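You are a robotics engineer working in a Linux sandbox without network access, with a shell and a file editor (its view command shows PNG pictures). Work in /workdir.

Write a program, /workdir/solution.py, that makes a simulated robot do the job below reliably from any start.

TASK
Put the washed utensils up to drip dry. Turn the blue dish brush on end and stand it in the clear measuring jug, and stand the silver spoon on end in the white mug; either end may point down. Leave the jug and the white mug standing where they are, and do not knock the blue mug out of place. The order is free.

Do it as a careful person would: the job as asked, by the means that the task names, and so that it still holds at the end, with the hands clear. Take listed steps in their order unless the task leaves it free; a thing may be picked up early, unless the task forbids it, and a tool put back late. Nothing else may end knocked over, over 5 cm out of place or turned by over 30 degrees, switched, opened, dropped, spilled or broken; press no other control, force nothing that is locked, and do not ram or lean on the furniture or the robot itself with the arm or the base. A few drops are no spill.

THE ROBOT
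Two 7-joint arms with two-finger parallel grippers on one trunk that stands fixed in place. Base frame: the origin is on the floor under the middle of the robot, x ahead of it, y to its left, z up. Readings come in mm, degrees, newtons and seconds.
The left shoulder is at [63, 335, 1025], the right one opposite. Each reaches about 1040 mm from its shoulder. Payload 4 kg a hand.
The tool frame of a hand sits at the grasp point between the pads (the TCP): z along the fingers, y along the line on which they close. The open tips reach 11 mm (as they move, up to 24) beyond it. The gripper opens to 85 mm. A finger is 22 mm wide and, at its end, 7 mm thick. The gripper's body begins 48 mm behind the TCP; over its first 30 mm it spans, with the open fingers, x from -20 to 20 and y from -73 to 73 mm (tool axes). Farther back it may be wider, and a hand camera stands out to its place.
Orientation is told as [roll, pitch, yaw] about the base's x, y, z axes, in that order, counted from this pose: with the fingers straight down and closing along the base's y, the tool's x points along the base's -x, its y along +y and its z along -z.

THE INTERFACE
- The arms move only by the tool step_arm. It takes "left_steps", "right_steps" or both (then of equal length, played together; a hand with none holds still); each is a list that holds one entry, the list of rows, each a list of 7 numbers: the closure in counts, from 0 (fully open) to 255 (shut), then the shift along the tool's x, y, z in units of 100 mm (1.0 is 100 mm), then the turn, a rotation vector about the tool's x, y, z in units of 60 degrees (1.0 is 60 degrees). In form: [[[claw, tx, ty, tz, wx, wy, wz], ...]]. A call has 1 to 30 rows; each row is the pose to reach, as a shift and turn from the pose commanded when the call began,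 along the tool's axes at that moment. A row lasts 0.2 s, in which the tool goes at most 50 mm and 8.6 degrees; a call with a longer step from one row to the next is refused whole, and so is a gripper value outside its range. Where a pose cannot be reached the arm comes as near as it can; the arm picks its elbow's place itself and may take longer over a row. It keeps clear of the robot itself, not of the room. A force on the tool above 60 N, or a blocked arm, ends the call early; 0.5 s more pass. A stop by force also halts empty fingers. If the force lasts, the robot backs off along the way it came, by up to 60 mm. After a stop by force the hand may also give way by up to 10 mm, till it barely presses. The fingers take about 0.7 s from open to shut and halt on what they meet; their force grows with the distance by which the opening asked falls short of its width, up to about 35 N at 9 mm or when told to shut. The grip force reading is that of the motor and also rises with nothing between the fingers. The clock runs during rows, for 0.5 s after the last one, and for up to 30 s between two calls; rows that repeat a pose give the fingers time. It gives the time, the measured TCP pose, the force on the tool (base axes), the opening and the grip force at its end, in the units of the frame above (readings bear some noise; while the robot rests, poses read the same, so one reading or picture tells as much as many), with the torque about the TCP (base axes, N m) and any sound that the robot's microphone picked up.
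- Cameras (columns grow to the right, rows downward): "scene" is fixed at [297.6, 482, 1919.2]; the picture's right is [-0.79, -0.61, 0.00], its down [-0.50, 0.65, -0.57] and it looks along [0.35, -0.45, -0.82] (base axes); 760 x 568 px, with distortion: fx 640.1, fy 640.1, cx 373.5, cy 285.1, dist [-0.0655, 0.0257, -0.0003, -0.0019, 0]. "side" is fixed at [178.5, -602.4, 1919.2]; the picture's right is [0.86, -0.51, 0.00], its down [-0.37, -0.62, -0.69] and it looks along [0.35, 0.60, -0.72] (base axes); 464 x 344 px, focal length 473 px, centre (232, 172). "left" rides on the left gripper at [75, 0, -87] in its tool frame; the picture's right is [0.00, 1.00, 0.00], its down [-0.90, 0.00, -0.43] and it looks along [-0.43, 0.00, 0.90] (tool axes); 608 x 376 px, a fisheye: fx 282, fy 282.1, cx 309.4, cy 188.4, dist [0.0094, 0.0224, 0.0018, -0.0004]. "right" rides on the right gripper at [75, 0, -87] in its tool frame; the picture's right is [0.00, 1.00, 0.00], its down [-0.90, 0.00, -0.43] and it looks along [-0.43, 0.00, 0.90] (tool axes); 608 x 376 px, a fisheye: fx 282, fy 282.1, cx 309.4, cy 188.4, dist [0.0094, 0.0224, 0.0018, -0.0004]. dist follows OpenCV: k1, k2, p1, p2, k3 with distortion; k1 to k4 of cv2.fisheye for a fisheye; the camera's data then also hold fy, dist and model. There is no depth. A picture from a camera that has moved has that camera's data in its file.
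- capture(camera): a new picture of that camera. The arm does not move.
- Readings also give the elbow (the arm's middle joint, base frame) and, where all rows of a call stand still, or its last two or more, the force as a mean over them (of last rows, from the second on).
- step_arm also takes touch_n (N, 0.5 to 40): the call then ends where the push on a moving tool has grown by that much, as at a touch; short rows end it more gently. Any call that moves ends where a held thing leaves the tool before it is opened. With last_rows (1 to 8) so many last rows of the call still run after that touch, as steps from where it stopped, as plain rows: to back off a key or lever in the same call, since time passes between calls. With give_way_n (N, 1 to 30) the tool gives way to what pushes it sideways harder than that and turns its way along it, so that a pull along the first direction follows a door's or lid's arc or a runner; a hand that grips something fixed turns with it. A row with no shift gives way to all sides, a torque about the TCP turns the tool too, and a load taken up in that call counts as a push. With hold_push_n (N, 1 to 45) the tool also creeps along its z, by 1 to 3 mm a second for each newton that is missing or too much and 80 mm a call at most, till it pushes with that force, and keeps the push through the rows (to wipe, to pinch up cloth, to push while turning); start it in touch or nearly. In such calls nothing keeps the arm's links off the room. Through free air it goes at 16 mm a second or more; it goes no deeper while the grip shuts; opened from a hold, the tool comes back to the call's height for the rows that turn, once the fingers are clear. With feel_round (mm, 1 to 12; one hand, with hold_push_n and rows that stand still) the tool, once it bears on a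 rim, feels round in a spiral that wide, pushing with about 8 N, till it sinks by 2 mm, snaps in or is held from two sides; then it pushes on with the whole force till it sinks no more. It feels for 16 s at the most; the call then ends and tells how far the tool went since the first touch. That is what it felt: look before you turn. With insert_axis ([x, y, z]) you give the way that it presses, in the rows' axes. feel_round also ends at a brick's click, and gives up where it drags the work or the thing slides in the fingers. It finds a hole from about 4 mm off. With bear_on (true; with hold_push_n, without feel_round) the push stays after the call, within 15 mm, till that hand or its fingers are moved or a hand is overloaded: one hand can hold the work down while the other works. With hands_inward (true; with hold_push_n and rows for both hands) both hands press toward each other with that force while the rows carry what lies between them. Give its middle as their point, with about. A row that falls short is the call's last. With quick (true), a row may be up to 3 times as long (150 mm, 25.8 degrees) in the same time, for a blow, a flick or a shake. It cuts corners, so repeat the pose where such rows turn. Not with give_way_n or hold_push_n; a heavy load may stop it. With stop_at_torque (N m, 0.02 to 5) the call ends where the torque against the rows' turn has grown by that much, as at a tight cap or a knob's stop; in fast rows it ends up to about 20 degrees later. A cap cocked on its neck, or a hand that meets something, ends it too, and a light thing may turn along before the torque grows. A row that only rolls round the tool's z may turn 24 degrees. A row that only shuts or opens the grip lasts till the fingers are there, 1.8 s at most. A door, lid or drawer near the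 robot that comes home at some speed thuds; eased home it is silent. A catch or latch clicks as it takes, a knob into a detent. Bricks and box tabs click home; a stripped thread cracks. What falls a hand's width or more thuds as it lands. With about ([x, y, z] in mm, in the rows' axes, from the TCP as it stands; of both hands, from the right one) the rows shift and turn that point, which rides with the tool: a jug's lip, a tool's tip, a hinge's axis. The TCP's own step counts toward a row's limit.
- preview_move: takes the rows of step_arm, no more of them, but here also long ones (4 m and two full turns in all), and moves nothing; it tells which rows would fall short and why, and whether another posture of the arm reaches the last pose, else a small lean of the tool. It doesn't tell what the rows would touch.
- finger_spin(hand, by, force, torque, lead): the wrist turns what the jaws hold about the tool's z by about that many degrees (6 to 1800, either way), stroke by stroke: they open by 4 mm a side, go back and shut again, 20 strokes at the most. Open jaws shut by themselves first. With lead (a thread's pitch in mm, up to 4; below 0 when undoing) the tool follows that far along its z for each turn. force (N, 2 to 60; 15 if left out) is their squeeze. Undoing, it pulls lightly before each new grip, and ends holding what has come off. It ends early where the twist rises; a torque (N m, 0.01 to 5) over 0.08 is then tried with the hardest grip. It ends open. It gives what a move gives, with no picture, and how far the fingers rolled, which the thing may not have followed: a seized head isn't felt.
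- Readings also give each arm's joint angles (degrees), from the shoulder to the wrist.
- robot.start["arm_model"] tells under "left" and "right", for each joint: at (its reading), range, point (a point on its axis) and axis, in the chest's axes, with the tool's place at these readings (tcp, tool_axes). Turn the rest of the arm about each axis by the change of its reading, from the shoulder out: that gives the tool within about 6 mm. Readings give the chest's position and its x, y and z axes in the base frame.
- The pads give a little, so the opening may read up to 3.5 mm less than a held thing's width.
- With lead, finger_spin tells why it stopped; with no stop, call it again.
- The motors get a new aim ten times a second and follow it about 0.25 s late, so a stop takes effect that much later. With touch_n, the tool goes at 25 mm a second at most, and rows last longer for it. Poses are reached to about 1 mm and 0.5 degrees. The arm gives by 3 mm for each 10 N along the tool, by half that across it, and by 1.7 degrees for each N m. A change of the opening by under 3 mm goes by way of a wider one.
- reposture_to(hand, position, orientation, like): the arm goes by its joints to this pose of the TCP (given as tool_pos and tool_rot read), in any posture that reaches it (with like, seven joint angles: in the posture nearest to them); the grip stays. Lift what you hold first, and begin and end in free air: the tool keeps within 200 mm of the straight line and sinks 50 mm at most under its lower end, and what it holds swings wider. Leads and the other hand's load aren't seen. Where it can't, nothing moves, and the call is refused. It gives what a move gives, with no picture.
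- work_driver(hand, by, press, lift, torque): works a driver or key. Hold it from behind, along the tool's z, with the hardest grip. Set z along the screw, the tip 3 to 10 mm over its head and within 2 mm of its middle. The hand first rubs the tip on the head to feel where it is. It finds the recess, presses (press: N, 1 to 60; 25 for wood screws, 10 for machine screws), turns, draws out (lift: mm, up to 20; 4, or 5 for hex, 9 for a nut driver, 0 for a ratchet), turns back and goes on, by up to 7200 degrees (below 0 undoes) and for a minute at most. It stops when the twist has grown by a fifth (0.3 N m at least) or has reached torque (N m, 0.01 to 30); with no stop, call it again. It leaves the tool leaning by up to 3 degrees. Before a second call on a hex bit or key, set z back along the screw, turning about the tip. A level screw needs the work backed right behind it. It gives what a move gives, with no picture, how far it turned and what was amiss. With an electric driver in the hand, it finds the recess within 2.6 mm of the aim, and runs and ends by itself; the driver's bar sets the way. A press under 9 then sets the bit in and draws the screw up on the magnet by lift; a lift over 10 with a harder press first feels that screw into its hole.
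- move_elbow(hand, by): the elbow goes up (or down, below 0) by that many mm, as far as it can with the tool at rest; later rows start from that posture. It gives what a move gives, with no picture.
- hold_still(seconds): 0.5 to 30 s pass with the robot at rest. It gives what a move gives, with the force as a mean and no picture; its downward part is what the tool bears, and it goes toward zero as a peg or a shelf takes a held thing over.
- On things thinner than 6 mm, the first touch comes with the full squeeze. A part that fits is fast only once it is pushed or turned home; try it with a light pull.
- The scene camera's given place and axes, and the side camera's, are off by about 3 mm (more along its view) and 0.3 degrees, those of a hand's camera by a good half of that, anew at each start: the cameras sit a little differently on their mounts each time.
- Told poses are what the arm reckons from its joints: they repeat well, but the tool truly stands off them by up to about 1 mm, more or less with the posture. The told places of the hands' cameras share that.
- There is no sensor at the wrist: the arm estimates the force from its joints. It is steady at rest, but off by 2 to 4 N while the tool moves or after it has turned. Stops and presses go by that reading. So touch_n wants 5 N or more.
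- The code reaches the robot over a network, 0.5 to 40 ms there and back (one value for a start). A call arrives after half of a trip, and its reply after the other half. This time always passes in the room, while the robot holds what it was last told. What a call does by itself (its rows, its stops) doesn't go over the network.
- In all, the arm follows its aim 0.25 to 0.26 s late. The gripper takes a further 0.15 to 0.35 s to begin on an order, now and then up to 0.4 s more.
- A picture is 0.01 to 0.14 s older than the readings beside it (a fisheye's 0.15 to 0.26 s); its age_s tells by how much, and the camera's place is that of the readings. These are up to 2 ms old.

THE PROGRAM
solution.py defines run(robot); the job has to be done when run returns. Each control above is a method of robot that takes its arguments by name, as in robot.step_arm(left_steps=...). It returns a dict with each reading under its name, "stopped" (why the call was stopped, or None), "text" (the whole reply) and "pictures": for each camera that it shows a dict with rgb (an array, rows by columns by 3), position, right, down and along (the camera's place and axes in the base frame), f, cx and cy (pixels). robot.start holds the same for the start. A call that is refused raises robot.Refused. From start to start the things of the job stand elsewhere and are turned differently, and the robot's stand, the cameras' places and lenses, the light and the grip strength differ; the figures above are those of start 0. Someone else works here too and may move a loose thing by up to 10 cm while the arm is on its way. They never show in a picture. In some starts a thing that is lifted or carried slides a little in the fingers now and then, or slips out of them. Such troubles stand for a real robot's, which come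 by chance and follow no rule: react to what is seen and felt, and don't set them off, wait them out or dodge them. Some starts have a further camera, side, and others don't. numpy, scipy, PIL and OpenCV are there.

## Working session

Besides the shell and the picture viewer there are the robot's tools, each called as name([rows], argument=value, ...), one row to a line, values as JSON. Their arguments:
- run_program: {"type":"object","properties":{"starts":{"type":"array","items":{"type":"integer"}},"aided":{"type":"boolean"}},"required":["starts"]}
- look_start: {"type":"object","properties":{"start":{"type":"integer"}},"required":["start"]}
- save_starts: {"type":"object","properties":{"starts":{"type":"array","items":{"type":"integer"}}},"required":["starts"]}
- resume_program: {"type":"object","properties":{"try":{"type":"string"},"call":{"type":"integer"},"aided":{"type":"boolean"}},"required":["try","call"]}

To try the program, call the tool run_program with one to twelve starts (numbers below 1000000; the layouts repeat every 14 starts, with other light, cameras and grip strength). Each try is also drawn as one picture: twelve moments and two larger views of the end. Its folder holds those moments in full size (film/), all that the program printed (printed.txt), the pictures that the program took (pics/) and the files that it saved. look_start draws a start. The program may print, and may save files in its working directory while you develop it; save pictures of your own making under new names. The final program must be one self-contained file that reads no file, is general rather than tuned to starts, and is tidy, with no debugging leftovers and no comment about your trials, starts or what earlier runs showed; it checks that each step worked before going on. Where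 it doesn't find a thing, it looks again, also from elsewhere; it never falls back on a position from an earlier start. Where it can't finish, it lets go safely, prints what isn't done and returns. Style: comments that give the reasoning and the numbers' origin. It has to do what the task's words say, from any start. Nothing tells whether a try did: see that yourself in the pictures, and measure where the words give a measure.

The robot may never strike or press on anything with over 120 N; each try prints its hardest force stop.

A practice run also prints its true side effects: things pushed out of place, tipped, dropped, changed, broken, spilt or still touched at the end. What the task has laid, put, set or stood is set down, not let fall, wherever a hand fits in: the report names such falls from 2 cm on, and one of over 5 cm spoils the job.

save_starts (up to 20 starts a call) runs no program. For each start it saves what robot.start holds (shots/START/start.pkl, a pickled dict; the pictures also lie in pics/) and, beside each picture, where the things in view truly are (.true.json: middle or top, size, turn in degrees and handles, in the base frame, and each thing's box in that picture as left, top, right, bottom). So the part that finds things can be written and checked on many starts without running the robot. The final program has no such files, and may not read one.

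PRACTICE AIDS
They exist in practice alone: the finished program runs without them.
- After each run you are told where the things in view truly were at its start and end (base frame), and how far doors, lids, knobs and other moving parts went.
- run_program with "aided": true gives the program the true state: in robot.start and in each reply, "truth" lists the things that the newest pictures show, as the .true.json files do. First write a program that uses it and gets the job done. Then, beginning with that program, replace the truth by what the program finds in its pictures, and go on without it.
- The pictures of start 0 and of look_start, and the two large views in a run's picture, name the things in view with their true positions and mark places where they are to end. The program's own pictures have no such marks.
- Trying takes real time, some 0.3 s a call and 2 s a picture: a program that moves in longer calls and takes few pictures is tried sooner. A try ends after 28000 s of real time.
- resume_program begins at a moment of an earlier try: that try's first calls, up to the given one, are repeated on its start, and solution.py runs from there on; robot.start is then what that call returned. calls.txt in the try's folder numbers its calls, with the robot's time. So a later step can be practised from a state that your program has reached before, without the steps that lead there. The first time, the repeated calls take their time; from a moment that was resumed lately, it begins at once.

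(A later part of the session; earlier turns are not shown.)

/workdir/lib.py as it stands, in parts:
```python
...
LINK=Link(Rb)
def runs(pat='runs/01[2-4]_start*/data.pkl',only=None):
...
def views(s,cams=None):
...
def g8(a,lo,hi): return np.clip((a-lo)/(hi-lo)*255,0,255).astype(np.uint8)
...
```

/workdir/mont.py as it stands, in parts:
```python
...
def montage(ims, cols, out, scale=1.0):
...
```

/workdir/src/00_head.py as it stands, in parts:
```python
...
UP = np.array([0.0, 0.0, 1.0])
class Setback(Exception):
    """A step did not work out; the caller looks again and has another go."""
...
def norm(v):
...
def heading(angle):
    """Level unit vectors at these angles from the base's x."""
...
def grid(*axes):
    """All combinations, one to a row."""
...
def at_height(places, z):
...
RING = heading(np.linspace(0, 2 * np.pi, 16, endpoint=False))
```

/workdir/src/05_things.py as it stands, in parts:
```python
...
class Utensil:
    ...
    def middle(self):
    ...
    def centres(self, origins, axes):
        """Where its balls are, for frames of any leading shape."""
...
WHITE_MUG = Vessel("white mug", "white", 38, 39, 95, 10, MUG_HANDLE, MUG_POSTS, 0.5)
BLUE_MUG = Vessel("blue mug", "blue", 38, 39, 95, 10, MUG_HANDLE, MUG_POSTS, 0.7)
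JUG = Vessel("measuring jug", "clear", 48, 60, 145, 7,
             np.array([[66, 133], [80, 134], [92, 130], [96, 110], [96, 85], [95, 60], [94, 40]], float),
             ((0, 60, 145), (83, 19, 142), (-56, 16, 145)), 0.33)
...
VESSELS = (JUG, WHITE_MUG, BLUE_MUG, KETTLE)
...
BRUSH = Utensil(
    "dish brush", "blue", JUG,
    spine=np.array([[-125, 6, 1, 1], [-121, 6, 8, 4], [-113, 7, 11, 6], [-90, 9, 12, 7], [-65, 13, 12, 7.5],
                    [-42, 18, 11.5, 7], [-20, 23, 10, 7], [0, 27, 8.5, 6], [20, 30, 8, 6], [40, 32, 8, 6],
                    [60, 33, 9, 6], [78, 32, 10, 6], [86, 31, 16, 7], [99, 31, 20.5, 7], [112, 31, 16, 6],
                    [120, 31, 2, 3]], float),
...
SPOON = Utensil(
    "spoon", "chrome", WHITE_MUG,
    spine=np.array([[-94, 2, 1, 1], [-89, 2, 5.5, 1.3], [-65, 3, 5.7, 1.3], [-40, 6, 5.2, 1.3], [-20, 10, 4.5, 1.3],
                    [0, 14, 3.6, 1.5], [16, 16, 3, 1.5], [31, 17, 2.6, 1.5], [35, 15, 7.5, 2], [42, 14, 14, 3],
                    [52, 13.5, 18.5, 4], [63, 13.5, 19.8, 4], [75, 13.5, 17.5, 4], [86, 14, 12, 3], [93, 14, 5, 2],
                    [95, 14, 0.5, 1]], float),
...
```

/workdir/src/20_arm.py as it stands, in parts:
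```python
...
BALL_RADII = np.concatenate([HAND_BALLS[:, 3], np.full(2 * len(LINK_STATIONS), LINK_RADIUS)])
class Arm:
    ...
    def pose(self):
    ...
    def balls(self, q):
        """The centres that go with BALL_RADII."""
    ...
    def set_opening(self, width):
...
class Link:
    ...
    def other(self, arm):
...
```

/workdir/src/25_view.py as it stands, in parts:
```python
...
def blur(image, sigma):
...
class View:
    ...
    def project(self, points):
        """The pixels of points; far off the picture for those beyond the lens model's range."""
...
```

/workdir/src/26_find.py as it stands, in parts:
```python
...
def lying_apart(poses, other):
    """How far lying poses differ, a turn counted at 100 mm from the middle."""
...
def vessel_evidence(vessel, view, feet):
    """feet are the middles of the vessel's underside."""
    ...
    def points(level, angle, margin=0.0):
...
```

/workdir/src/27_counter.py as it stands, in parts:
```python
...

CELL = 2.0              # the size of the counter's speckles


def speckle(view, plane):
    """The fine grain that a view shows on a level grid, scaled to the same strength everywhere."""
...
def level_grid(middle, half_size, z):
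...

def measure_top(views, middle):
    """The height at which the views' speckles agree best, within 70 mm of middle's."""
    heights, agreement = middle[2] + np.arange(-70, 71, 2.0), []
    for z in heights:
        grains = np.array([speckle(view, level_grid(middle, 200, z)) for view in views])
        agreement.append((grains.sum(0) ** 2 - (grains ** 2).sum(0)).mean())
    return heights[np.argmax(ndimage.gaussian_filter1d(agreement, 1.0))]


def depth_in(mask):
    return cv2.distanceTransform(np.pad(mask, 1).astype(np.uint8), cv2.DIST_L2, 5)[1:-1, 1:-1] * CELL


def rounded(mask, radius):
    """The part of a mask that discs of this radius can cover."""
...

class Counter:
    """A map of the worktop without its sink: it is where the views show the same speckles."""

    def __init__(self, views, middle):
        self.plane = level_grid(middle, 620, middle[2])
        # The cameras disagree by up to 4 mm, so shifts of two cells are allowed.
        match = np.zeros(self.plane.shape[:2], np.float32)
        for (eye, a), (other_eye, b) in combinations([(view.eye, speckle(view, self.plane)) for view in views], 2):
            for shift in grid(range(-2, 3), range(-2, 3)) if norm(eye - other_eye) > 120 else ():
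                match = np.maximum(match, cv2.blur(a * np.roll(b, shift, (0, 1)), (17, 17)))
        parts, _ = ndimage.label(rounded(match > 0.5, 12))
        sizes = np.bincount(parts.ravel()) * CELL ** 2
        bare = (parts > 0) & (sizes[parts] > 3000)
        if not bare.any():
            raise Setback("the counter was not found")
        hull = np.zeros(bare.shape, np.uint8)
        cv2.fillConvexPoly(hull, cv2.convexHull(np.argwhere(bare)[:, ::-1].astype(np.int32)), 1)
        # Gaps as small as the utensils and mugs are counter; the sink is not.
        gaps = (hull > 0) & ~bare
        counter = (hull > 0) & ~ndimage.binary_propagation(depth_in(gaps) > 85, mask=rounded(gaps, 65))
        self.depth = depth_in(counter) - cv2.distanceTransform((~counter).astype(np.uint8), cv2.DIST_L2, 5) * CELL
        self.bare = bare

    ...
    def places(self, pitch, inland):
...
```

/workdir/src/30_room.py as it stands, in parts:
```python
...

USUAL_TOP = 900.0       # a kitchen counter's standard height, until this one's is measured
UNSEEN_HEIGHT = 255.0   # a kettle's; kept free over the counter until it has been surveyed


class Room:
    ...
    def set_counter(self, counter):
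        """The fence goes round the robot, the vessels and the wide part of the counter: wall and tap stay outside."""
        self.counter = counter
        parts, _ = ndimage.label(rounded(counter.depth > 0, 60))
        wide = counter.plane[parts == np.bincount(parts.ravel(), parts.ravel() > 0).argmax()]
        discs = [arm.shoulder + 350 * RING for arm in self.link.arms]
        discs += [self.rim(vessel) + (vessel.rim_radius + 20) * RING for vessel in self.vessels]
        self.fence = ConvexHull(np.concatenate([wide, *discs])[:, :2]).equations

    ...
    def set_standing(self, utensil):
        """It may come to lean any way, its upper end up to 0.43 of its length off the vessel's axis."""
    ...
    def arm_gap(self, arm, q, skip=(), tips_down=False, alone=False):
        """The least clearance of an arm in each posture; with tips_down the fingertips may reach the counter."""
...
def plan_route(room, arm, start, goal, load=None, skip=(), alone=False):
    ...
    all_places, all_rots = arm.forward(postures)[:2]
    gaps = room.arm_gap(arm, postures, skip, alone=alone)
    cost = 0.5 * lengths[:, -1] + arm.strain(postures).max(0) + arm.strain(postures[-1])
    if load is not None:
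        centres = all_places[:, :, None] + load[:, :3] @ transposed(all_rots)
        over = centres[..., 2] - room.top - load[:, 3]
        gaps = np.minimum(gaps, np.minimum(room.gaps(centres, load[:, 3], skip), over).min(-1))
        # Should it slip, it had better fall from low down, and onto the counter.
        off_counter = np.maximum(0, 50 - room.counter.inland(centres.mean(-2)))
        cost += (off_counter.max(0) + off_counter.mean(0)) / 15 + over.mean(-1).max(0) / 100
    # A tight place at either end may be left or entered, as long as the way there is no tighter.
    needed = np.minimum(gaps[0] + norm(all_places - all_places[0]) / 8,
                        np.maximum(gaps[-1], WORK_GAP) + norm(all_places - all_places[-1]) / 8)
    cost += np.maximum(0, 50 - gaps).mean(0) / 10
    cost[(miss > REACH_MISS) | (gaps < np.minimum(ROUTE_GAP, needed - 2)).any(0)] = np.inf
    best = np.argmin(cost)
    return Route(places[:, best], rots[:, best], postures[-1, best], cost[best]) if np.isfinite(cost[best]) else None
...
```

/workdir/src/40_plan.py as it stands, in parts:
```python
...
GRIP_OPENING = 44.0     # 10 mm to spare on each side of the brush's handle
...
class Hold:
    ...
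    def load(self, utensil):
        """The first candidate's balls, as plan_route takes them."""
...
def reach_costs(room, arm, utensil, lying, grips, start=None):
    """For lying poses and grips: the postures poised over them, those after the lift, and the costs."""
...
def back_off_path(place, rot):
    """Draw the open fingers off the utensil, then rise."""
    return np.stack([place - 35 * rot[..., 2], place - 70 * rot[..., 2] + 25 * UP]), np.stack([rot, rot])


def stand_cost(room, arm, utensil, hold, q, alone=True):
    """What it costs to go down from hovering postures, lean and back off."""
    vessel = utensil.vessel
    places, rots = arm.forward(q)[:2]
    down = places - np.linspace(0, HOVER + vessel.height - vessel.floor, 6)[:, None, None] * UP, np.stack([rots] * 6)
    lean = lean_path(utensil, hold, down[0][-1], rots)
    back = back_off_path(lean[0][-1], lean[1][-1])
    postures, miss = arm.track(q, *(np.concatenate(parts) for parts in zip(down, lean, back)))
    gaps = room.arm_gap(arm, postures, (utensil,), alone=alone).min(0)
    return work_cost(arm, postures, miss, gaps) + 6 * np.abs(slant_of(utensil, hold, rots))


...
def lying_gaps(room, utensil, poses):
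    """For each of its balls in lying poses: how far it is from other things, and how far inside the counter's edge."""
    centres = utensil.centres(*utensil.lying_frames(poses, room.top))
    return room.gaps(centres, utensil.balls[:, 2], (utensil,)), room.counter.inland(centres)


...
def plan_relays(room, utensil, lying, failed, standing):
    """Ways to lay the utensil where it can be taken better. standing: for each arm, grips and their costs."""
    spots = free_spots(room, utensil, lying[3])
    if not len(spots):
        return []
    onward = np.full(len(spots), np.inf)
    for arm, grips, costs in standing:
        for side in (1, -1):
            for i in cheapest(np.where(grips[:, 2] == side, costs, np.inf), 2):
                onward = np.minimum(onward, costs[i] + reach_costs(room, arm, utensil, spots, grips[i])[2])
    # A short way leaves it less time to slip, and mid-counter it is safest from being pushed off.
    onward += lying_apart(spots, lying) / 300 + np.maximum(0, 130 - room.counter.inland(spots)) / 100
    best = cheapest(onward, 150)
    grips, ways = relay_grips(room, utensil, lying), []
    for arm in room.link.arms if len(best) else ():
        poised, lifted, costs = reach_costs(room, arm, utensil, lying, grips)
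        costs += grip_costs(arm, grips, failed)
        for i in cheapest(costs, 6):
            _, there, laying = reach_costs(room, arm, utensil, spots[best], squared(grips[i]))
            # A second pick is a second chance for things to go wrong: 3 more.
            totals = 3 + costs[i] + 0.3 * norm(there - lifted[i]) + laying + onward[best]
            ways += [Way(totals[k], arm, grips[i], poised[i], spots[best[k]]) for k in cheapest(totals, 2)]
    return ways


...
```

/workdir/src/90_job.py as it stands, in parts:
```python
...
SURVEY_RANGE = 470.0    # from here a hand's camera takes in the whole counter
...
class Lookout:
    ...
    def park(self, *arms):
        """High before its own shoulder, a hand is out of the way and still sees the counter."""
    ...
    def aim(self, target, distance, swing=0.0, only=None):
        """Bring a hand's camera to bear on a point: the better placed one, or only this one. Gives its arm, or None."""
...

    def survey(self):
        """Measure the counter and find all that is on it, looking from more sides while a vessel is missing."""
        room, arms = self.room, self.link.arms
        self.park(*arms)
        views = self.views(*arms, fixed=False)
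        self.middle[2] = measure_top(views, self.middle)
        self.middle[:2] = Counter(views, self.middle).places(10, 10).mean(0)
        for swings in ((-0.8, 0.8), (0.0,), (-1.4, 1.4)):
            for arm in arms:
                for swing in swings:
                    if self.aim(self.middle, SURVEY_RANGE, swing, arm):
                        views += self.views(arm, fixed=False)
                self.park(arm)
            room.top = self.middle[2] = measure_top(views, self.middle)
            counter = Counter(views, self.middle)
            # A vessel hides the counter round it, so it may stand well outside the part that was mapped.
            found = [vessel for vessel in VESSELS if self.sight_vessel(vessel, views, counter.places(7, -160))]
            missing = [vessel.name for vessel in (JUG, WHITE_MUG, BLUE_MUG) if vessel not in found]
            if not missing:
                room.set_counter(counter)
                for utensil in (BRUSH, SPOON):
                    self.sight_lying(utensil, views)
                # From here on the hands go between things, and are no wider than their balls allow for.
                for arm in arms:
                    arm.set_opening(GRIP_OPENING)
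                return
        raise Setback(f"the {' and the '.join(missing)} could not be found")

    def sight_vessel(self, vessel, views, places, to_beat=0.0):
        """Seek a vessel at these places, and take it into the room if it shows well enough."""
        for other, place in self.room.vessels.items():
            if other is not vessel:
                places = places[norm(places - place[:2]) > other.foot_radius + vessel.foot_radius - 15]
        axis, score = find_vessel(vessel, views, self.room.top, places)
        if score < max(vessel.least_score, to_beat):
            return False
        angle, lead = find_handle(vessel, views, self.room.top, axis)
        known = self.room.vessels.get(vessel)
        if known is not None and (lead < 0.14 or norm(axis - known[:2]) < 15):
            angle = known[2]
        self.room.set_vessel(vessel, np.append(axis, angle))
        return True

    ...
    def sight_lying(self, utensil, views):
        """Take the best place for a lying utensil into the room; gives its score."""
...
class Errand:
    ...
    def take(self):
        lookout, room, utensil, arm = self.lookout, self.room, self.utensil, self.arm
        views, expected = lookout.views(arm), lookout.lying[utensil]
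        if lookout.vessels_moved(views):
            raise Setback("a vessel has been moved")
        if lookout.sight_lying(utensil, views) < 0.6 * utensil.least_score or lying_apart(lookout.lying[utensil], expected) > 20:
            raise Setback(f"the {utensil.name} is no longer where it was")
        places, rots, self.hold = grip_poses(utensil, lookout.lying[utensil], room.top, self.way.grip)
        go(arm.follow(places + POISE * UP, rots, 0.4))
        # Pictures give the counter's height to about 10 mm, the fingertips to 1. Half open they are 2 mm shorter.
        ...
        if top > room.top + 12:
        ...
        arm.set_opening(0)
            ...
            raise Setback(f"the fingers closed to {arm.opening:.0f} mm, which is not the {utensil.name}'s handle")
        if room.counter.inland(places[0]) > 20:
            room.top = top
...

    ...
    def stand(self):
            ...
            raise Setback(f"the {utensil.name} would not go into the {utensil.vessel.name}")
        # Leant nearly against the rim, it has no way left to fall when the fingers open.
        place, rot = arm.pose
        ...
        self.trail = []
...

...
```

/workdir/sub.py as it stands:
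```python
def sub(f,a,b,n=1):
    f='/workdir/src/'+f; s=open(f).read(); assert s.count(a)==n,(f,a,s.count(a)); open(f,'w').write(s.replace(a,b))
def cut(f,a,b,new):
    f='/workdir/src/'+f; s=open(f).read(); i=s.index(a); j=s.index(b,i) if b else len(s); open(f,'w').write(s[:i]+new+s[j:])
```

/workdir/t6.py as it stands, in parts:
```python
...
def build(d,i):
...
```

run_program(starts=[43,50,51,52,53,54,55], aided=true)

```text
start 43: the program ran to its end; ended at 242 s after 122 calls; force stops 0; side effects: none; picture: runs/021_start43/film.png
truly, at the start (base frame, mm): dish brush middle [639.0, -120.0, 930.0], turned -90.0 degrees; measuring jug middle [808.0, -64.0, 982.0], turned -28.0 degrees; spoon middle [544.0, -182.0, 919.0], turned 69.0 degrees; mug middle [523.0, 36.0, 957.0], turned -69.0 degrees; mug middle [595.0, 183.0, 957.0], turned 9.0 degrees
truly, at the end (base frame, mm): dish brush middle [832.0, -48.0, 1034.0], turned -167.0 degrees; measuring jug middle [808.0, -64.0, 982.0], turned -28.0 degrees; spoon middle [543.0, 44.0, 993.0], turned 157.0 degrees; mug middle [523.0, 36.0, 957.0], turned -69.0 degrees; mug middle [595.0, 183.0, 957.0], turned 9.0 degrees
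truly, parts that move: kettle lid turns from 0 (shut) to 82 (open) degrees: -0 at the start, -0 to -0 on the way, -0 at the end; kettle switch turns from 0 (shut) to 14 (open) degrees: 0 at the start, 0 to 0 on the way, 0 at the end; top sink unit drawer slides from 0 (shut) to 475 (open) mm: 0 at the start, 0 to 0 on the way, 0 at the end; second sink unit drawer slides from 0 (shut) to 475 (open) mm: 0 at the start, 0 to 0 on the way, 0 at the end; tap spout turns from 0 (shut) to 60 (open) degrees: 0 at the start, 0 to 0 on the way, 0 at the end
   #4d 0.85e4 #4s 0.49e3 top914 #6d 0.88e4 WAY 3.9l x-53 t12 s-1 #7d 0.77e4 touch-16 top909.8 w25.0 #8held4 0.77e2 d2/3 sl0 touch-18 #10std 0.82 t150
   #12s 0.52e1 WAY 3.0r x-26 t12 s1 #13s 0.45e2 touch-20 top910.4 w9.9 #14held1 0.73e3 d3/2 sl0 touch-18 #16sts 0.41 t232
Done: the dish brush is standing in the measuring jug.
Done: the spoon is standing in the white mug.
   #17std 0.83

start 50: the program ran to its end; ended at 291 s after 145 calls; force stops 0; side effects: none; picture: runs/021_start50/film.png
truly, at the start (base frame, mm): dish brush middle [754.0, -107.0, 930.0], turned -13.0 degrees; measuring jug middle [835.0, 29.0, 982.0], turned 180.0 degrees; spoon middle [534.0, -125.0, 919.0], turned -124.0 degrees; mug middle [517.0, 179.0, 957.0], turned -72.0 degrees; mug middle [567.0, 360.0, 957.0], turned 4.0 degrees
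truly, at the end (base frame, mm): dish brush middle [818.0, 5.0, 1029.0], turned 37.0 degrees; measuring jug middle [835.0, 29.0, 982.0], turned 180.0 degrees; spoon middle [537.0, 224.0, 1004.0], turned -136.0 degrees; mug middle [517.0, 179.0, 957.0], turned -72.0 degrees; mug middle [567.0, 360.0, 957.0], turned 4.0 degrees
truly, parts that move: kettle lid turns from 0 (shut) to 82 (open) degrees: -0 at the start, -0 to -0 on the way, -0 at the end; kettle switch turns from 0 (shut) to 14 (open) degrees: 0 at the start, 0 to 0 on the way, 0 at the end; top sink unit drawer slides from 0 (shut) to 475 (open) mm: 0 at the start, 0 to 0 on the way, 0 at the end; tap spout turns from 0 (shut) to 60 (open) degrees: 0 at the start, 0 to 0 on the way, 0 at the end; second sink unit drawer slides from 0 (shut) to 475 (open) mm: 0 at the start, 0 to 0 on the way, 0 at the end
   #4d 0.83e4 #4s 0.51e4 top914 #6d 0.78e5 WAY 5.1r x-53 t12 s-1 #7d 0.80e11 t90
Setback: the dish brush is no longer where it was
   #9d 0.75e8 WAY 5.8r x-53 t22 s-1 #10d 0.71e9 touch-16 top909.8 w24.8 #11held4 0.77e3 d8/1 sl-12 touch-13 #13std 0.65 t191
   #15s 0.47e4 WAY 3.5l x-26 t22 s1 #16s 0.54e2 touch-21 top910.0 w9.9 #17held1 0.77e2 d3/1 sl-0 touch-18 #19sts 0.59 t274
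Done: the dish brush is standing in the measuring jug.
Done: the spoon is standing in the white mug.
   #20std 0.64

start 51: the program ran to its end; ended at 271 s after 139 calls; force stops 0; side effects: none; picture: runs/021_start51/film.png
truly, at the start (base frame, mm): dish brush middle [567.0, 377.0, 930.0], turned 177.0 degrees; measuring jug middle [695.0, 723.0, 982.0], turned 171.0 degrees; spoon middle [635.0, 202.0, 919.0], turned 12.0 degrees; mug middle [456.0, 256.0, 957.0], turned 69.0 degrees; mug middle [308.0, 318.0, 957.0], turned 153.0 degrees; kettle lid middle [355.0, 591.0, 1125.0], turned to -0.0 degrees (shut 0.0, open 82.0); kettle middle [383.0, 590.0, 1024.0], turned 0.0 degrees; kettle switch middle [407.0, 493.0, 948.0], turned to 0.0 degrees (shut 0.0, open 14.0); kettle base middle [352.0, 590.0, 921.0], turned 0.0 degrees
truly, at the end (base frame, mm): dish brush middle [680.0, 742.0, 1035.0], turned -50.0 degrees; measuring jug middle [695.0, 723.0, 982.0], turned 171.0 degrees; spoon middle [468.0, 259.0, 992.0], turned -131.0 degrees; mug middle [456.0, 256.0, 957.0], turned 69.0 degrees; mug middle [308.0, 318.0, 957.0], turned 153.0 degrees; kettle lid middle [355.0, 591.0, 1125.0], turned to -0.0 degrees (shut 0.0, open 82.0); kettle middle [383.0, 590.0, 1024.0], turned 0.0 degrees; kettle switch middle [407.0, 493.0, 948.0], turned to 0.0 degrees (shut 0.0, open 14.0); kettle base middle [352.0, 590.0, 921.0], turned 0.0 degrees
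truly, parts that move: kettle lid turns from 0 (shut) to 82 (open) degrees: -0 at the start, -0 to -0 on the way, -0 at the end; kettle switch turns from 0 (shut) to 14 (open) degrees: 0 at the start, 0 to 0 on the way, 0 at the end; tap spout turns from 0 (shut) to 60 (open) degrees: 0 at the start, 0 to 0 on the way, 0 at the end; top sink unit drawer slides from 0 (shut) to 475 (open) mm: 0 at the start, 0 to 0 on the way, 0 at the end; second sink unit drawer slides from 0 (shut) to 475 (open) mm: 0 at the start, 0 to 0 on the way, 0 at the end
   #5 vessel err measuring jug [  3. -44.]
   #6 MOVED measuring jug [707. 716.   3.]
   #4d 0.81e3 #4s 0.39e6 top918 #6d 0.65e1 WAY 4.6l x-53 t12 s-1 #7d 0.59e9 touch-13 top909.5 w24.8 noaim #8held4 0.53e7 d3/8 sl-6 touch-26 #10std 0.73 t145
   #12s 0.47e4 WAY 2.9r x-26 t22 s1 #13s 0.52e1 t176
Setback: the spoon is no longer where it was
   #15s 0.52e4 WAY 3.3l x-26 t22 s1 #16s 0.37e1 touch-21 top909.8 w10.0 #17held1 0.71e2 d3/18 sl-0 touch-17 #19sts 0.39 t257
Done: the dish brush is standing in the measuring jug.
Done: the spoon is standing in the white mug.
   #20std 0.74

start 52: the program ran to its end; ended at 263 s after 126 calls; force stops 0; side effects: none; picture: runs/021_start52/film.png
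truly, at the start (base frame, mm): dish brush middle [612.0, -20.0, 930.0], turned -90.0 degrees; measuring jug middle [957.0, -76.0, 982.0], turned 148.0 degrees; spoon middle [519.0, -42.0, 919.0], turned 113.0 degrees; mug middle [541.0, 220.0, 957.0], turned 18.0 degrees; mug middle [535.0, 389.0, 957.0], turned -167.0 degrees
truly, at the end (base frame, mm): dish brush middle [1001.0, -60.0, 1036.0], turned -141.0 degrees; measuring jug middle [957.0, -76.0, 982.0], turned 148.0 degrees; spoon middle [562.0, 219.0, 1004.0], turned -179.0 degrees; mug middle [541.0, 220.0, 957.0], turned 18.0 degrees; mug middle [535.0, 389.0, 957.0], turned -167.0 degrees
truly, parts that move: kettle lid turns from 0 (shut) to 82 (open) degrees: -0 at the start, -0 to -0 on the way, -0 at the end; kettle switch turns from 0 (shut) to 14 (open) degrees: 0 at the start, 0 to 0 on the way, 0 at the end; tap spout turns from 0 (shut) to 60 (open) degrees: 0 at the start, 0 to 0 on the way, 0 at the end; top sink unit drawer slides from 0 (shut) to 475 (open) mm: 0 at the start, 0 to 0 on the way, 0 at the end; second sink unit drawer slides from 0 (shut) to 475 (open) mm: 0 at the start, 0 to 0 on the way, 0 at the end; tap lever turns from 0 (shut) to 40 (open) degrees: -0 at the start, -0 to -0 on the way, -0 at the end
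   #4d 0.87e5 #4s 0.55e3 top914 #6d 0.75e2 WAY 11.1r x-70 t2 s-1 #7d 0.80e2 touch-15 top909.4 w24.8 #8held4 0.77e3 d4/1 sl-6 touch-16 #10std 0.86 t162
   #12s 0.50e4 WAY 2.9r x-26 t12 s1 #13s 0.40e2 touch-20 top909.6 w9.9 #14held1 0.70e3 d2/3 sl-0 touch-15 #16sts 0.40 t250
Done: the dish brush is standing in the measuring jug.
Done: the spoon is standing in the white mug.
   #17std 0.86

start 53: the program ran to its end; ended at 56 s after 76 calls; force stops 0; side effects: none; picture: runs/021_start53/film.png
truly, at the start (base frame, mm): dish brush middle [680.0, -28.0, 930.0], turned -90.0 degrees; measuring jug middle [793.0, -76.0, 982.0], turned 96.0 degrees; spoon middle [609.0, -129.0, 919.0], turned -83.0 degrees; mug middle [537.0, 153.0, 957.0], turned -72.0 degrees; mug middle [614.0, 313.0, 957.0], turned 130.0 degrees
truly, at the end (base frame, mm): dish brush middle [680.0, -28.0, 930.0], turned -90.0 degrees; measuring jug middle [793.0, -76.0, 982.0], turned 96.0 degrees; spoon middle [609.0, -129.0, 919.0], turned -83.0 degrees; mug middle [537.0, 153.0, 957.0], turned -72.0 degrees; mug middle [614.0, 313.0, 957.0], turned 130.0 degrees
Setback: the counter was not found
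Setback: the counter was not found
Setback: the counter was not found
Setback: the counter was not found
Setback: the counter was not found
Setback: the counter was not found
Setback: the counter was not found
Setback: the counter was not found
Setback: the counter was not found
Setback: the counter was not found
Setback: the counter was not found
Setback: the counter was not found
Setback: the counter was not found
Setback: the counter was not found
Setback: the counter was not found
Setback: the counter was not found
Setback: the counter was not found
Setback: the counter was not found
Setback: the counter was not found
Setback: the counter was not found
Setback: the counter was not found
Setback: the counter was not found
Setback: the counter was not found
Setback: the counter was not found
Not done: the dish brush is not seen standing in the measuring jug.
Not done: the spoon is not seen standing in the white mug.

start 54: the program ran to its end; ended at 285 s after 141 calls; force stops 0; side effects: none; picture: runs/021_start54/film.png
truly, at the start (base frame, mm): dish brush middle [686.0, -133.0, 931.0], turned 112.0 degrees; measuring jug middle [891.0, -164.0, 982.0], turned -17.0 degrees; spoon middle [535.0, -92.0, 919.0], turned -108.0 degrees; mug middle [543.0, 110.0, 957.0], turned -60.0 degrees; mug middle [618.0, 315.0, 957.0], turned 150.0 degrees
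truly, at the end (base frame, mm): dish brush middle [910.0, -179.0, 1035.0], turned 151.0 degrees; measuring jug middle [891.0, -163.0, 982.0], turned -17.0 degrees; spoon middle [558.0, 138.0, 993.0], turned -150.0 degrees; mug middle [543.0, 110.0, 957.0], turned -60.0 degrees; mug middle [618.0, 315.0, 957.0], turned 150.0 degrees
truly, parts that move: kettle lid turns from 0 (shut) to 82 (open) degrees: -0 at the start, -0 to -0 on the way, -0 at the end; kettle switch turns from 0 (shut) to 14 (open) degrees: 0 at the start, 0 to 0 on the way, 0 at the end; tap spout turns from 0 (shut) to 60 (open) degrees: 0 at the start, 0 to 0 on the way, 0 at the end; top sink unit drawer slides from 0 (shut) to 475 (open) mm: 0 at the start, 0 to 0 on the way, 0 at the end; tap lever turns from 0 (shut) to 40 (open) degrees: -0 at the start, -0 to -0 on the way, -0 at the end; second sink unit drawer slides from 0 (shut) to 475 (open) mm: 0 at the start, 0 to 0 on the way, 0 at the end
   #4d 0.86e4 #4s 0.58e3 top914 #6d 0.82e6 WAY 5.2r x-53 t12 s-1 #7d 0.63e5 touch-15 top914.0 w24.9 #8held4 0.73e5 d3/7 sl-0 touch-16 #10std 0.76 t155
   #12s 0.49e1 WAY 3.1l x-26 t12 s1 #13s 0.45e3 t188
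Setback: the spoon is no longer where it was
   #15s 0.46e2 WAY 3.9l x-26 t22 s1 #16s 0.49e2 touch-16 top909.8 w9.5 #17held1 0.70e3 d5/13 sl-0 touch-19 #19sts 0.45 t272
Done: the dish brush is standing in the measuring jug.
Done: the spoon is standing in the white mug.
   #20std 0.77

start 55: the program ran to its end; ended at 355 s after 170 calls; force stops 0; side effects: none; picture: runs/021_start55/film.png
truly, at the start (base frame, mm): dish brush middle [680.0, 22.0, 930.0], turned -90.0 degrees; measuring jug middle [932.0, -105.0, 982.0], turned -154.0 degrees; spoon middle [544.0, -34.0, 919.0], turned 69.0 degrees; mug middle [581.0, 186.0, 957.0], turned -175.0 degrees; mug middle [627.0, 393.0, 957.0], turned -70.0 degrees
truly, at the end (base frame, mm): dish brush middle [984.0, -104.0, 1035.0], turned 170.0 degrees; measuring jug middle [932.0, -105.0, 982.0], turned -154.0 degrees; spoon middle [637.0, 183.0, 1004.0], turned 175.0 degrees; mug middle [581.0, 186.0, 957.0], turned -175.0 degrees; mug middle [627.0, 393.0, 957.0], turned -70.0 degrees
truly, parts that move: kettle lid turns from 0 (shut) to 82 (open) degrees: -0 at the start, -0 to -0 on the way, -0 at the end; kettle switch turns from 0 (shut) to 14 (open) degrees: 0 at the start, 0 to 0 on the way, 0 at the end; tap spout turns from 0 (shut) to 60 (open) degrees: 0 at the start, 0 to 0 on the way, 0 at the end; tap lever turns from 0 (shut) to 40 (open) degrees: -0 at the start, -0 to -0 on the way, -0 at the end; top sink unit drawer slides from 0 (shut) to 475 (open) mm: 0 at the start, 0 to 0 on the way, 0 at the end; second sink unit drawer slides from 0 (shut) to 475 (open) mm: 0 at the start, 0 to 0 on the way, 0 at the end
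   #4d 0.90e3 #4s 0.54e1 top912 #6d 0.72e3 WAY 10.7l x40 t30 s1 RELAY k0 #7d 0.74e3 touch-18 top909.4 w16.4 touch-11 t114
   #9d 0.64e6 WAY 5.6r x-53 t12 s-1 #10d 0.45e10 t158
Setback: the dish brush is no longer where it was
   #12d 0.64e6 WAY 5.5r x-53 t12 s-1 #13d 0.56e9 touch-21 top910.2 w24.8 #14held4 0.56e1 d15/6 sl-6 touch-15 #16std 0.90 t254
   #18s 0.49e2 WAY 2.9r x-26 t22 s1 #19s 0.43e3 touch-20 top910.1 w10.0 #20held1 0.68e2 d3/1 sl0 touch-19 norouter noroutel noroutel norouter norouter noroutel norouter noroutel norouter noroutel norouter noroutel noroutel norouter noroutel norouter noroutel norouter norouter noroutel noroutel norouter noroutel norouter noaim #22sts 0.38 t335
Done: the dish brush is standing in the measuring jug.
Done: the spoon is standing in the white mug.
   noroutel norouter norouter noroutel norouter noroutel noroutel norouter noroutel norouter norouter noroutel noroutel norouter noroutel norouter norouter noroutel noroutel #23std 0.90
```

```bash
cd /workdir; cat > e25.py <<'E'
from lib import *
d=pickle.load(open('runs/021_start53/data.pkl','rb')); s=d[0]; V=views(s)
sc=pickle.load(open('shots/53/start.pkl','rb'))['pictures']['scene']; eye,al=np.array(sc['position']),np.array(sc['along']); mid=eye+al*(900-eye[2])/al[2]; print(mid)
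hs=mid[2]+np.arange(-70,71,2.); ag=[]
for z in hs:
    g=np.array([speckle(v,level_grid(mid,200,z)) for v in V]); ag.append((g.sum(0)**2-(g**2).sum(0)).mean())
print(np.round(ag,2)); print(measure_top(V,mid))
ims=[v.rgb[...,::-1] for v in V]; mid[2]=910
ims+=[g8(speckle(v,level_grid(mid,380,910))[::-1,::-1],-2,2) for v in V]
montage(ims,2,'v/a.png',1)
E
python3 e25.py
```

```text
[567.48008018 167.34149336 900.        ]
[-0.01 -0.    0.    0.   -0.01 -0.02 -0.02 -0.01 -0.    0.02  0.03  0.03
  0.03  0.02  0.01  0.   -0.   -0.   -0.    0.01  0.02  0.02  0.02  0.02
  0.02  0.   -0.   -0.    0.    0.01  0.01  0.   -0.   -0.   -0.01 -0.04
 -0.06 -0.07 -0.06 -0.05 -0.05 -0.05 -0.03 -0.01  0.01  0.02  0.01 -0.01
 -0.02 -0.03 -0.02  0.    0.01 -0.   -0.01 -0.01 -0.    0.01  0.01  0.01
  0.01  0.01  0.01  0.    0.01  0.02  0.03  0.02 -0.   -0.01  0.01]
852.0
```

View /workdir/v/a.png

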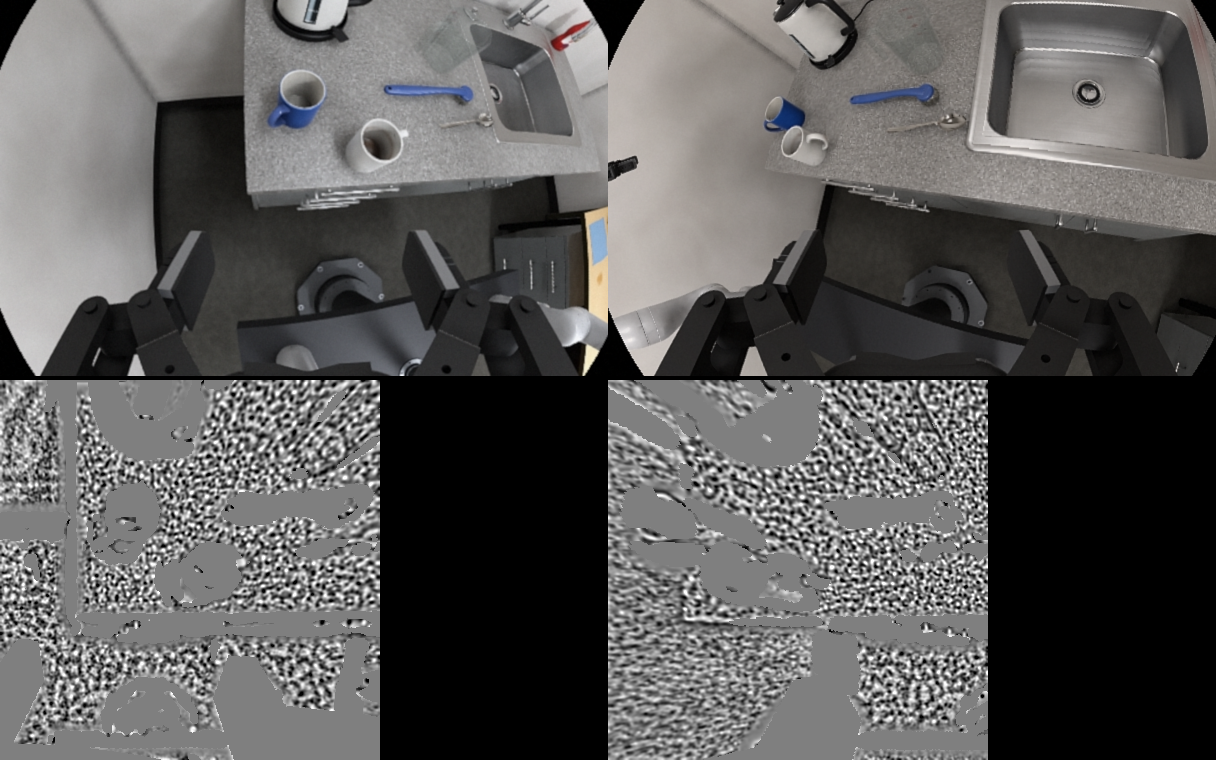

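```bash
cd /workdir; cat > ed.py <<'E'
from sub import *
cut('27_counter.py','def measure_top','def depth_in','''def far_pairs(views, plane):
    """The speckles of each two views that are far enough apart to tell heights."""
    grains = [(view.eye, speckle(view, plane)) for view in views]
    return [(a, b) for (eye, a), (other_eye, b) in combinations(grains, 2) if norm(eye - other_eye) > 120]


def measure_top(views, middle):
    """The height at which the views' speckles agree best round this place."""
    heights, inner = USUAL_TOP + np.arange(-70, 71, 2.5), (slice(SLACK, -SLACK),) * 2
    agreement = [sum(cv2.matchTemplate(a, b[inner], cv2.TM_CCORR).max() for a, b in far_pairs(views, level_grid(middle, 220, z)))
                 for z in heights]
    return heights[np.argmax(ndimage.gaussian_filter1d(agreement, 2.0))]


''')
sub('27_counter.py','''CELL = 2.0              # the size of the counter's speckles
''','''USUAL_TOP = 900.0       # a kitchen counter's standard height, until this one's is measured
CELL = 2.0              # the size of the counter's speckles
SLACK = 3               # cells by which two cameras may disagree; each is about 3 mm off at this range
''')
sub('30_room.py','''USUAL_TOP = 900.0       # a kitchen counter's standard height, until this one's is measured
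''','')
cut('27_counter.py',"        # The cameras disagree by up to 4 mm","        parts, _ = ndimage.label",'''        match = np.zeros(self.plane.shape[:2], np.float32)
        for a, b in far_pairs(views, self.plane):
            for shift in grid(*[range(-SLACK, SLACK + 1)] * 2):
                match = np.maximum(match, cv2.blur(a * np.roll(b, shift, (0, 1)), (17, 17)))
''')
E
python3 ed.py
cat > e26.py <<'E'
from lib import *
ims=[]
for n,d in runs('runs/02[01]_start*/data.pkl',only=eval(sys.argv[1])):
    sc=pickle.load(open('shots/%d/start.pkl'%n,'rb'))['pictures']['scene']; eye,al=np.array(sc['position']),np.array(sc['along']); mid=eye+al*(900-eye[2])/al[2]
    V=views(d[0]); t0=time.time(); mid[2]=measure_top(V,mid); out='%d %.0f'%(n,mid[2])
    try: C=Counter(V,mid); mid[:2]=C.places(10,10).mean(0); out+=' mid %s area %d'%(mid.round(),C.bare.sum()*4/1000)
    except Setback as e: out+=' NONE'
    if n!=53:
        V=[v for s in d[:5] for v in views(s)]; t0=time.time(); mid[2]=measure_top(V,mid); t1=time.time(); C=Counter(V,mid); out+=' all %.0f area %d  %.1fs %.1fs'%(mid[2],C.bare.sum()*4/1000,t1-t0,time.time()-t1)
    ims.append(((C.bare*120+(C.depth>0)*100).astype(np.uint8))[::-1,::-1])
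    print(out,flush=True)
montage(ims,7,sys.argv[2],.33)
E
export OMP_NUM_THREADS=1; time (python3 e26.py "range(49)" v/a1.png > v/o1 2>&1 & python3 e26.py "range(49,60)" v/a2.png > v/o2 2>&1; wait); cat v/o1 v/o2;  python3 mont.py v/a.png 1 1 v/a1.png v/a2.png
```

```text
42 910 mid [639.  -8. 910.] area 106 all 910 area 226  2.1s 0.5s
43 912 mid [719.  -7. 912.] area 69 all 912 area 217  2.2s 0.6s
44 910 mid [711.   8. 910.] area 110 all 910 area 222  2.2s 0.6s
45 915 mid [731.  -3. 915.] area 132 all 915 area 218  2.2s 0.6s
46 910 mid [ 708. -103.  910.] area 76 all 910 area 226  2.2s 0.6s
47 908 mid [699.  22. 908.] area 79 all 908 area 234  2.2s 0.5s
48 912 mid [694. -58. 912.] area 91 all 910 area 217  2.3s 0.6s
49 910 mid [714.  41. 910.] area 84 all 910 area 205  2.1s 0.5s
50 912 mid [645. -31. 912.] area 107 all 912 area 228  2.1s 0.5s
51 915 mid [548. 416. 915.] area 39 all 915 area 199  2.2s 0.5s
52 912 mid [719.  46. 912.] area 138 all 912 area 223  2.2s 0.5s
53 908 mid [584.  26. 908.] area 33
54 912 mid [685. -59. 912.] area 109 all 912 area 225  2.2s 0.6s
55 912 mid [717.   4. 912.] area 136 all 912 area 235  2.2s 0.5s
real	0m25.441s
user	0m45.815s
sys	0m1.045s
```

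View /workdir/v/a.png

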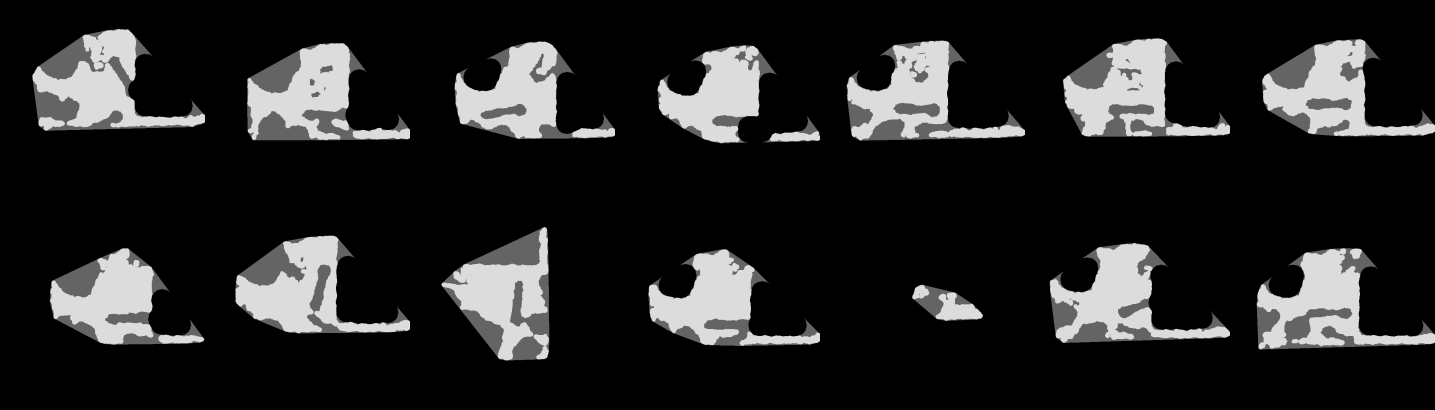

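```bash
cd /workdir; cat > ed.py <<'E'
from sub import *
cut('27_counter.py','class Counter',None,'''def signed_depth(mask):
    return depth_in(mask) - cv2.distanceTransform((~mask).astype(np.uint8), cv2.DIST_L2, 5) * CELL


def bare_counter(views, plane):
    """Where on a level grid the views show the same speckles."""
    match = np.zeros(plane.shape[:2], np.float32)
    for a, b in far_pairs(views, plane):
        for shift in grid(*[range(-SLACK, SLACK + 1)] * 2):
            match = np.maximum(match, cv2.blur(a * np.roll(b, shift, (0, 1)), (17, 17)))
    # Chance matches come in small patches.
    parts, _ = ndimage.label(rounded(match > 0.5, 12))
    return (parts > 0) & (np.bincount(parts.ravel())[parts] * CELL ** 2 > 3000)


class Counter:
    """Two maps of the worktop without its sink: where it likely is, to seek things, and where it surely is."""

    def __init__(self, plane, bare):
        self.plane = plane
        hull = np.zeros(bare.shape, np.uint8)
        cv2.fillConvexPoly(hull, cv2.convexHull(np.argwhere(bare)[:, ::-1].astype(np.int32)), 1)
        # A gap as small as a mug's is likely counter, and one as narrow as a utensil's surely.
        gaps = (hull > 0) & ~bare
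        likely = (hull > 0) & ~ndimage.binary_propagation(depth_in(gaps) > 85, mask=rounded(gaps, 65))
        self.likely, self.sure = signed_depth(likely), signed_depth(likely & ~rounded(~bare, 50))

    def inland(self, points, surely=False):
        """How far points lie inside the counter's edge; below 0 outside."""
        index = np.clip(((points[..., :2] - self.plane[0, 0, :2]) / CELL).astype(int), 0, len(self.plane) - 1)
        return (self.sure if surely else self.likely)[index[..., 0], index[..., 1]]

    def places(self, pitch, inland):
        step = round(pitch / CELL)
        return self.plane[::step, ::step, :2][self.likely[::step, ::step] > inland]


def map_counter(views, middle):
    """The Counter round this place, or None if the views don't show it."""
    plane = level_grid(middle, 620, measure_top(views, middle))
    bare = bare_counter(views, plane)
    return Counter(plane, bare) if bare.any() else None


''')
sub('27_counter.py','        self.plane = plane\n','        self.plane, self.middle = plane, plane[bare].mean(0)\n')
sub('30_room.py','counter.depth > 0','counter.likely > 0')
sub('30_room.py','room.counter.inland(centres.mean(-2))','room.counter.inland(centres.mean(-2), surely=True)')
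sub('40_plan.py','room.counter.inland(centres)','room.counter.inland(centres, surely=True)')
sub('40_plan.py','room.counter.inland(spots)','room.counter.inland(spots, surely=True)')
sub('90_job.py','room.counter.inland(places[0]) > 20','room.counter.inland(places[0], surely=True) > 20')
cut('90_job.py','    def survey','    def sight_vessel','''    def survey(self):
        """Measure the counter and find all that is on it, looking from more sides while something is missing."""
        room, arms = self.room, self.link.arms
        self.park(*arms)
        views = self.views(*arms, fixed=False)
        counter, missing = map_counter(views, self.middle), ["counter"]
        for swings in ((-0.8, 0.8), (0.0,), (-1.4, 1.4)):
            for arm in arms:
                for swing in swings:
                    if self.aim(counter.middle if counter else self.middle, SURVEY_RANGE, swing, arm):
                        views += self.views(arm, fixed=False)
                self.park(arm)
            counter = map_counter(views, counter.middle if counter else self.middle)
            if counter is None:
                continue
            self.middle, room.top = counter.middle, counter.middle[2]
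            # A vessel hides the counter round it, so it may stand well outside the part that was mapped.
            found = [vessel for vessel in VESSELS if self.sight_vessel(vessel, views, counter.places(7, -160))]
            missing = [vessel.name for vessel in (JUG, WHITE_MUG, BLUE_MUG) if vessel not in found]
            if not missing:
                break
        else:
            raise Setback(f"the {' and the '.join(missing)} could not be found")
        room.set_counter(counter)
        for utensil in (BRUSH, SPOON):
            self.sight_lying(utensil, views)
        # From here on the hands go between things, and must be no wider than their balls allow for.
        for arm in arms:
            arm.set_opening(GRIP_OPENING)

''')
sub('40_plan.py','+ 6 * np.abs(slant_of','+ 20 * np.abs(slant_of')
E
python3 ed.py
sed -i "s/C=Counter(V,mid)/C=map_counter(V,mid)/" t6.py
cat > t10.py <<'E'
from lib import *
from t6 import build
d=pickle.load(open('runs/021_start55/data.pkl','rb')); room,L=build(d,22); room.set_standing(BRUSH); room.set_standing(SPOON)
arm=LINK.arms[1]; print(arm.pose[0],arm.pose[1][:,2],np.degrees(arm.joints),room.vessels[WHITE_MUG], LINK.arms[0].pose[0], d[-1]['latest']['right_tool_pos'])
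c=arm.balls(arm.joints); print(room.gaps(c,BALL_RADII).round(), room.arm_gap(arm,arm.joints), room.arm_gap(arm,arm.joints,alone=True))
E
python3 t10.py; tail -5 runs/021_start55/calls.txt
```

```text
[ 568.7  189.2 1113.1] [ 0.7688244  -0.0780151  -0.63468314] [ 66.3  44.1   7.4  49.1  43.8  70.1 102.5] [600.99790755 187.12429216   3.24631241] [ 487.5  219.3 1407. ] [772.2, -131.4, 1237.1]
[ -5.  -5.  10.   9.  32.  31.  30.  56. 103. 152. 196. 233.  52.  95.
  95.  82. 232. 255. 286. 323. 366. 413. 413. 398. 375. 352. 329. 292.] -5.118955415080109 -5.118955415080109
166 348.0 s capture
167 348.0 s capture
168 348.0 s capture
169 352.0 s step_arm
170 355.3 s step_arm
```

View /workdir/runs/021_start55/film.png

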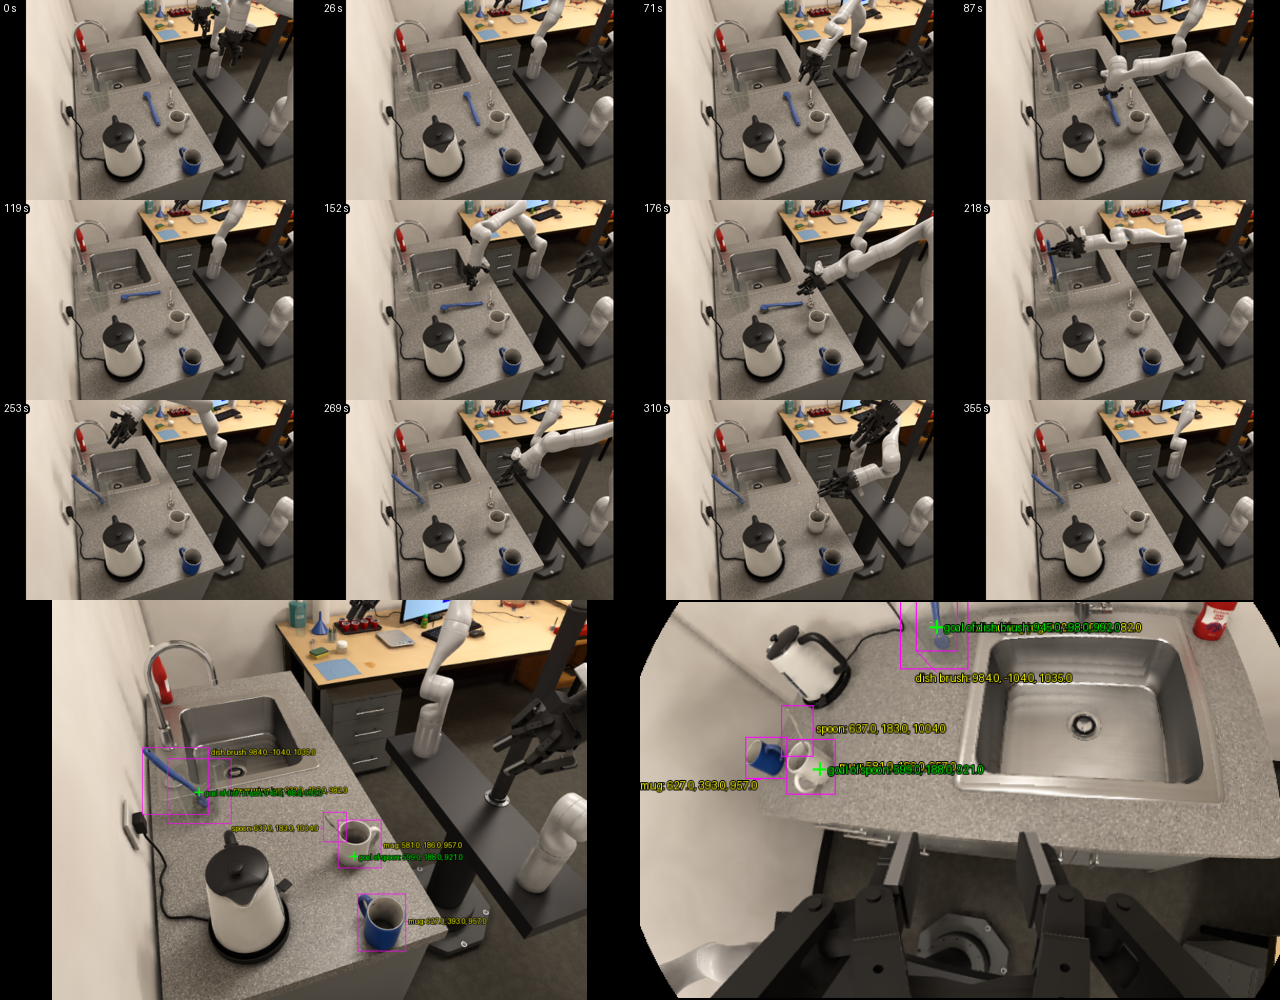

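```bash
cd /workdir; cat > ed.py <<'E'
from sub import *
sub('90_job.py','''        # Leant nearly against the rim''','''        self.lookout.park(self.link.other(arm))
        # Leant nearly against the rim''')
sub('40_plan.py','place - 70 * rot[..., 2] + 25 * UP','place - 75 * rot[..., 2] + 40 * UP')
sub('90_job.py','''lying_apart(lookout.lying[utensil], expected) > 20:
            raise Setback(f"the {utensil.name} is no longer where it was")
''','''lying_apart(lookout.lying[utensil], expected) > 30:
            raise Setback(f"the {utensil.name} is no longer where it was")
        if np.isinf(reach_costs(room, arm, utensil, lookout.lying[utensil], self.way.grip, arm.joints)[2][0]):
            raise Setback(f"seen from close by, the {utensil.name} can't be taken this way")
''')
E
python3 ed.py
cat > e27.py <<'E'
from lib import *
d=pickle.load(open('runs/021_start51/data.pkl','rb')); ims=[]
t=d[5]['truth']['measuring jug']; ax=(np.array(t['centre'])-15*heading(np.radians(t['yaw'])))[:2]; print(ax,d[5]['vessels'][JUG.name],d[6]['vessels'][JUG.name],d[5]['top'])
for i in (5,):
  for v in views(d[i]):
    im=v.rgb[...,::-1].copy(); T=cv2.cvtColor(g8(v.tint,-.4,1.3),cv2.COLOR_GRAY2BGR)
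    for a,col in ((ax,(0,255,0)),(d[6]['vessels'][JUG.name][:2],(0,0,255))):
        print([float(x[0]) for x in vessel_evidence(JUG,v,at_height(a[None],d[5]['top']))])
        for r,z in ((48,910),(60,1055)): cv2.polylines(T,[v.project(at_height(a,z)+r*RING).astype(np.int32)],True,col)
    ims+=[im,T]
montage(ims,2,'v/a.png',1.1)
E
python3 e27.py
```

```text
[709.81532511 720.65348302] [706.57010954 717.43816302   3.0368729 ] [713.17385518 676.38128971   3.0368729 ] 917.9999999999999
[0.2815273702144623, 0.9347826242446899]
[0.40510421991348267, 0.9347826242446899]
```

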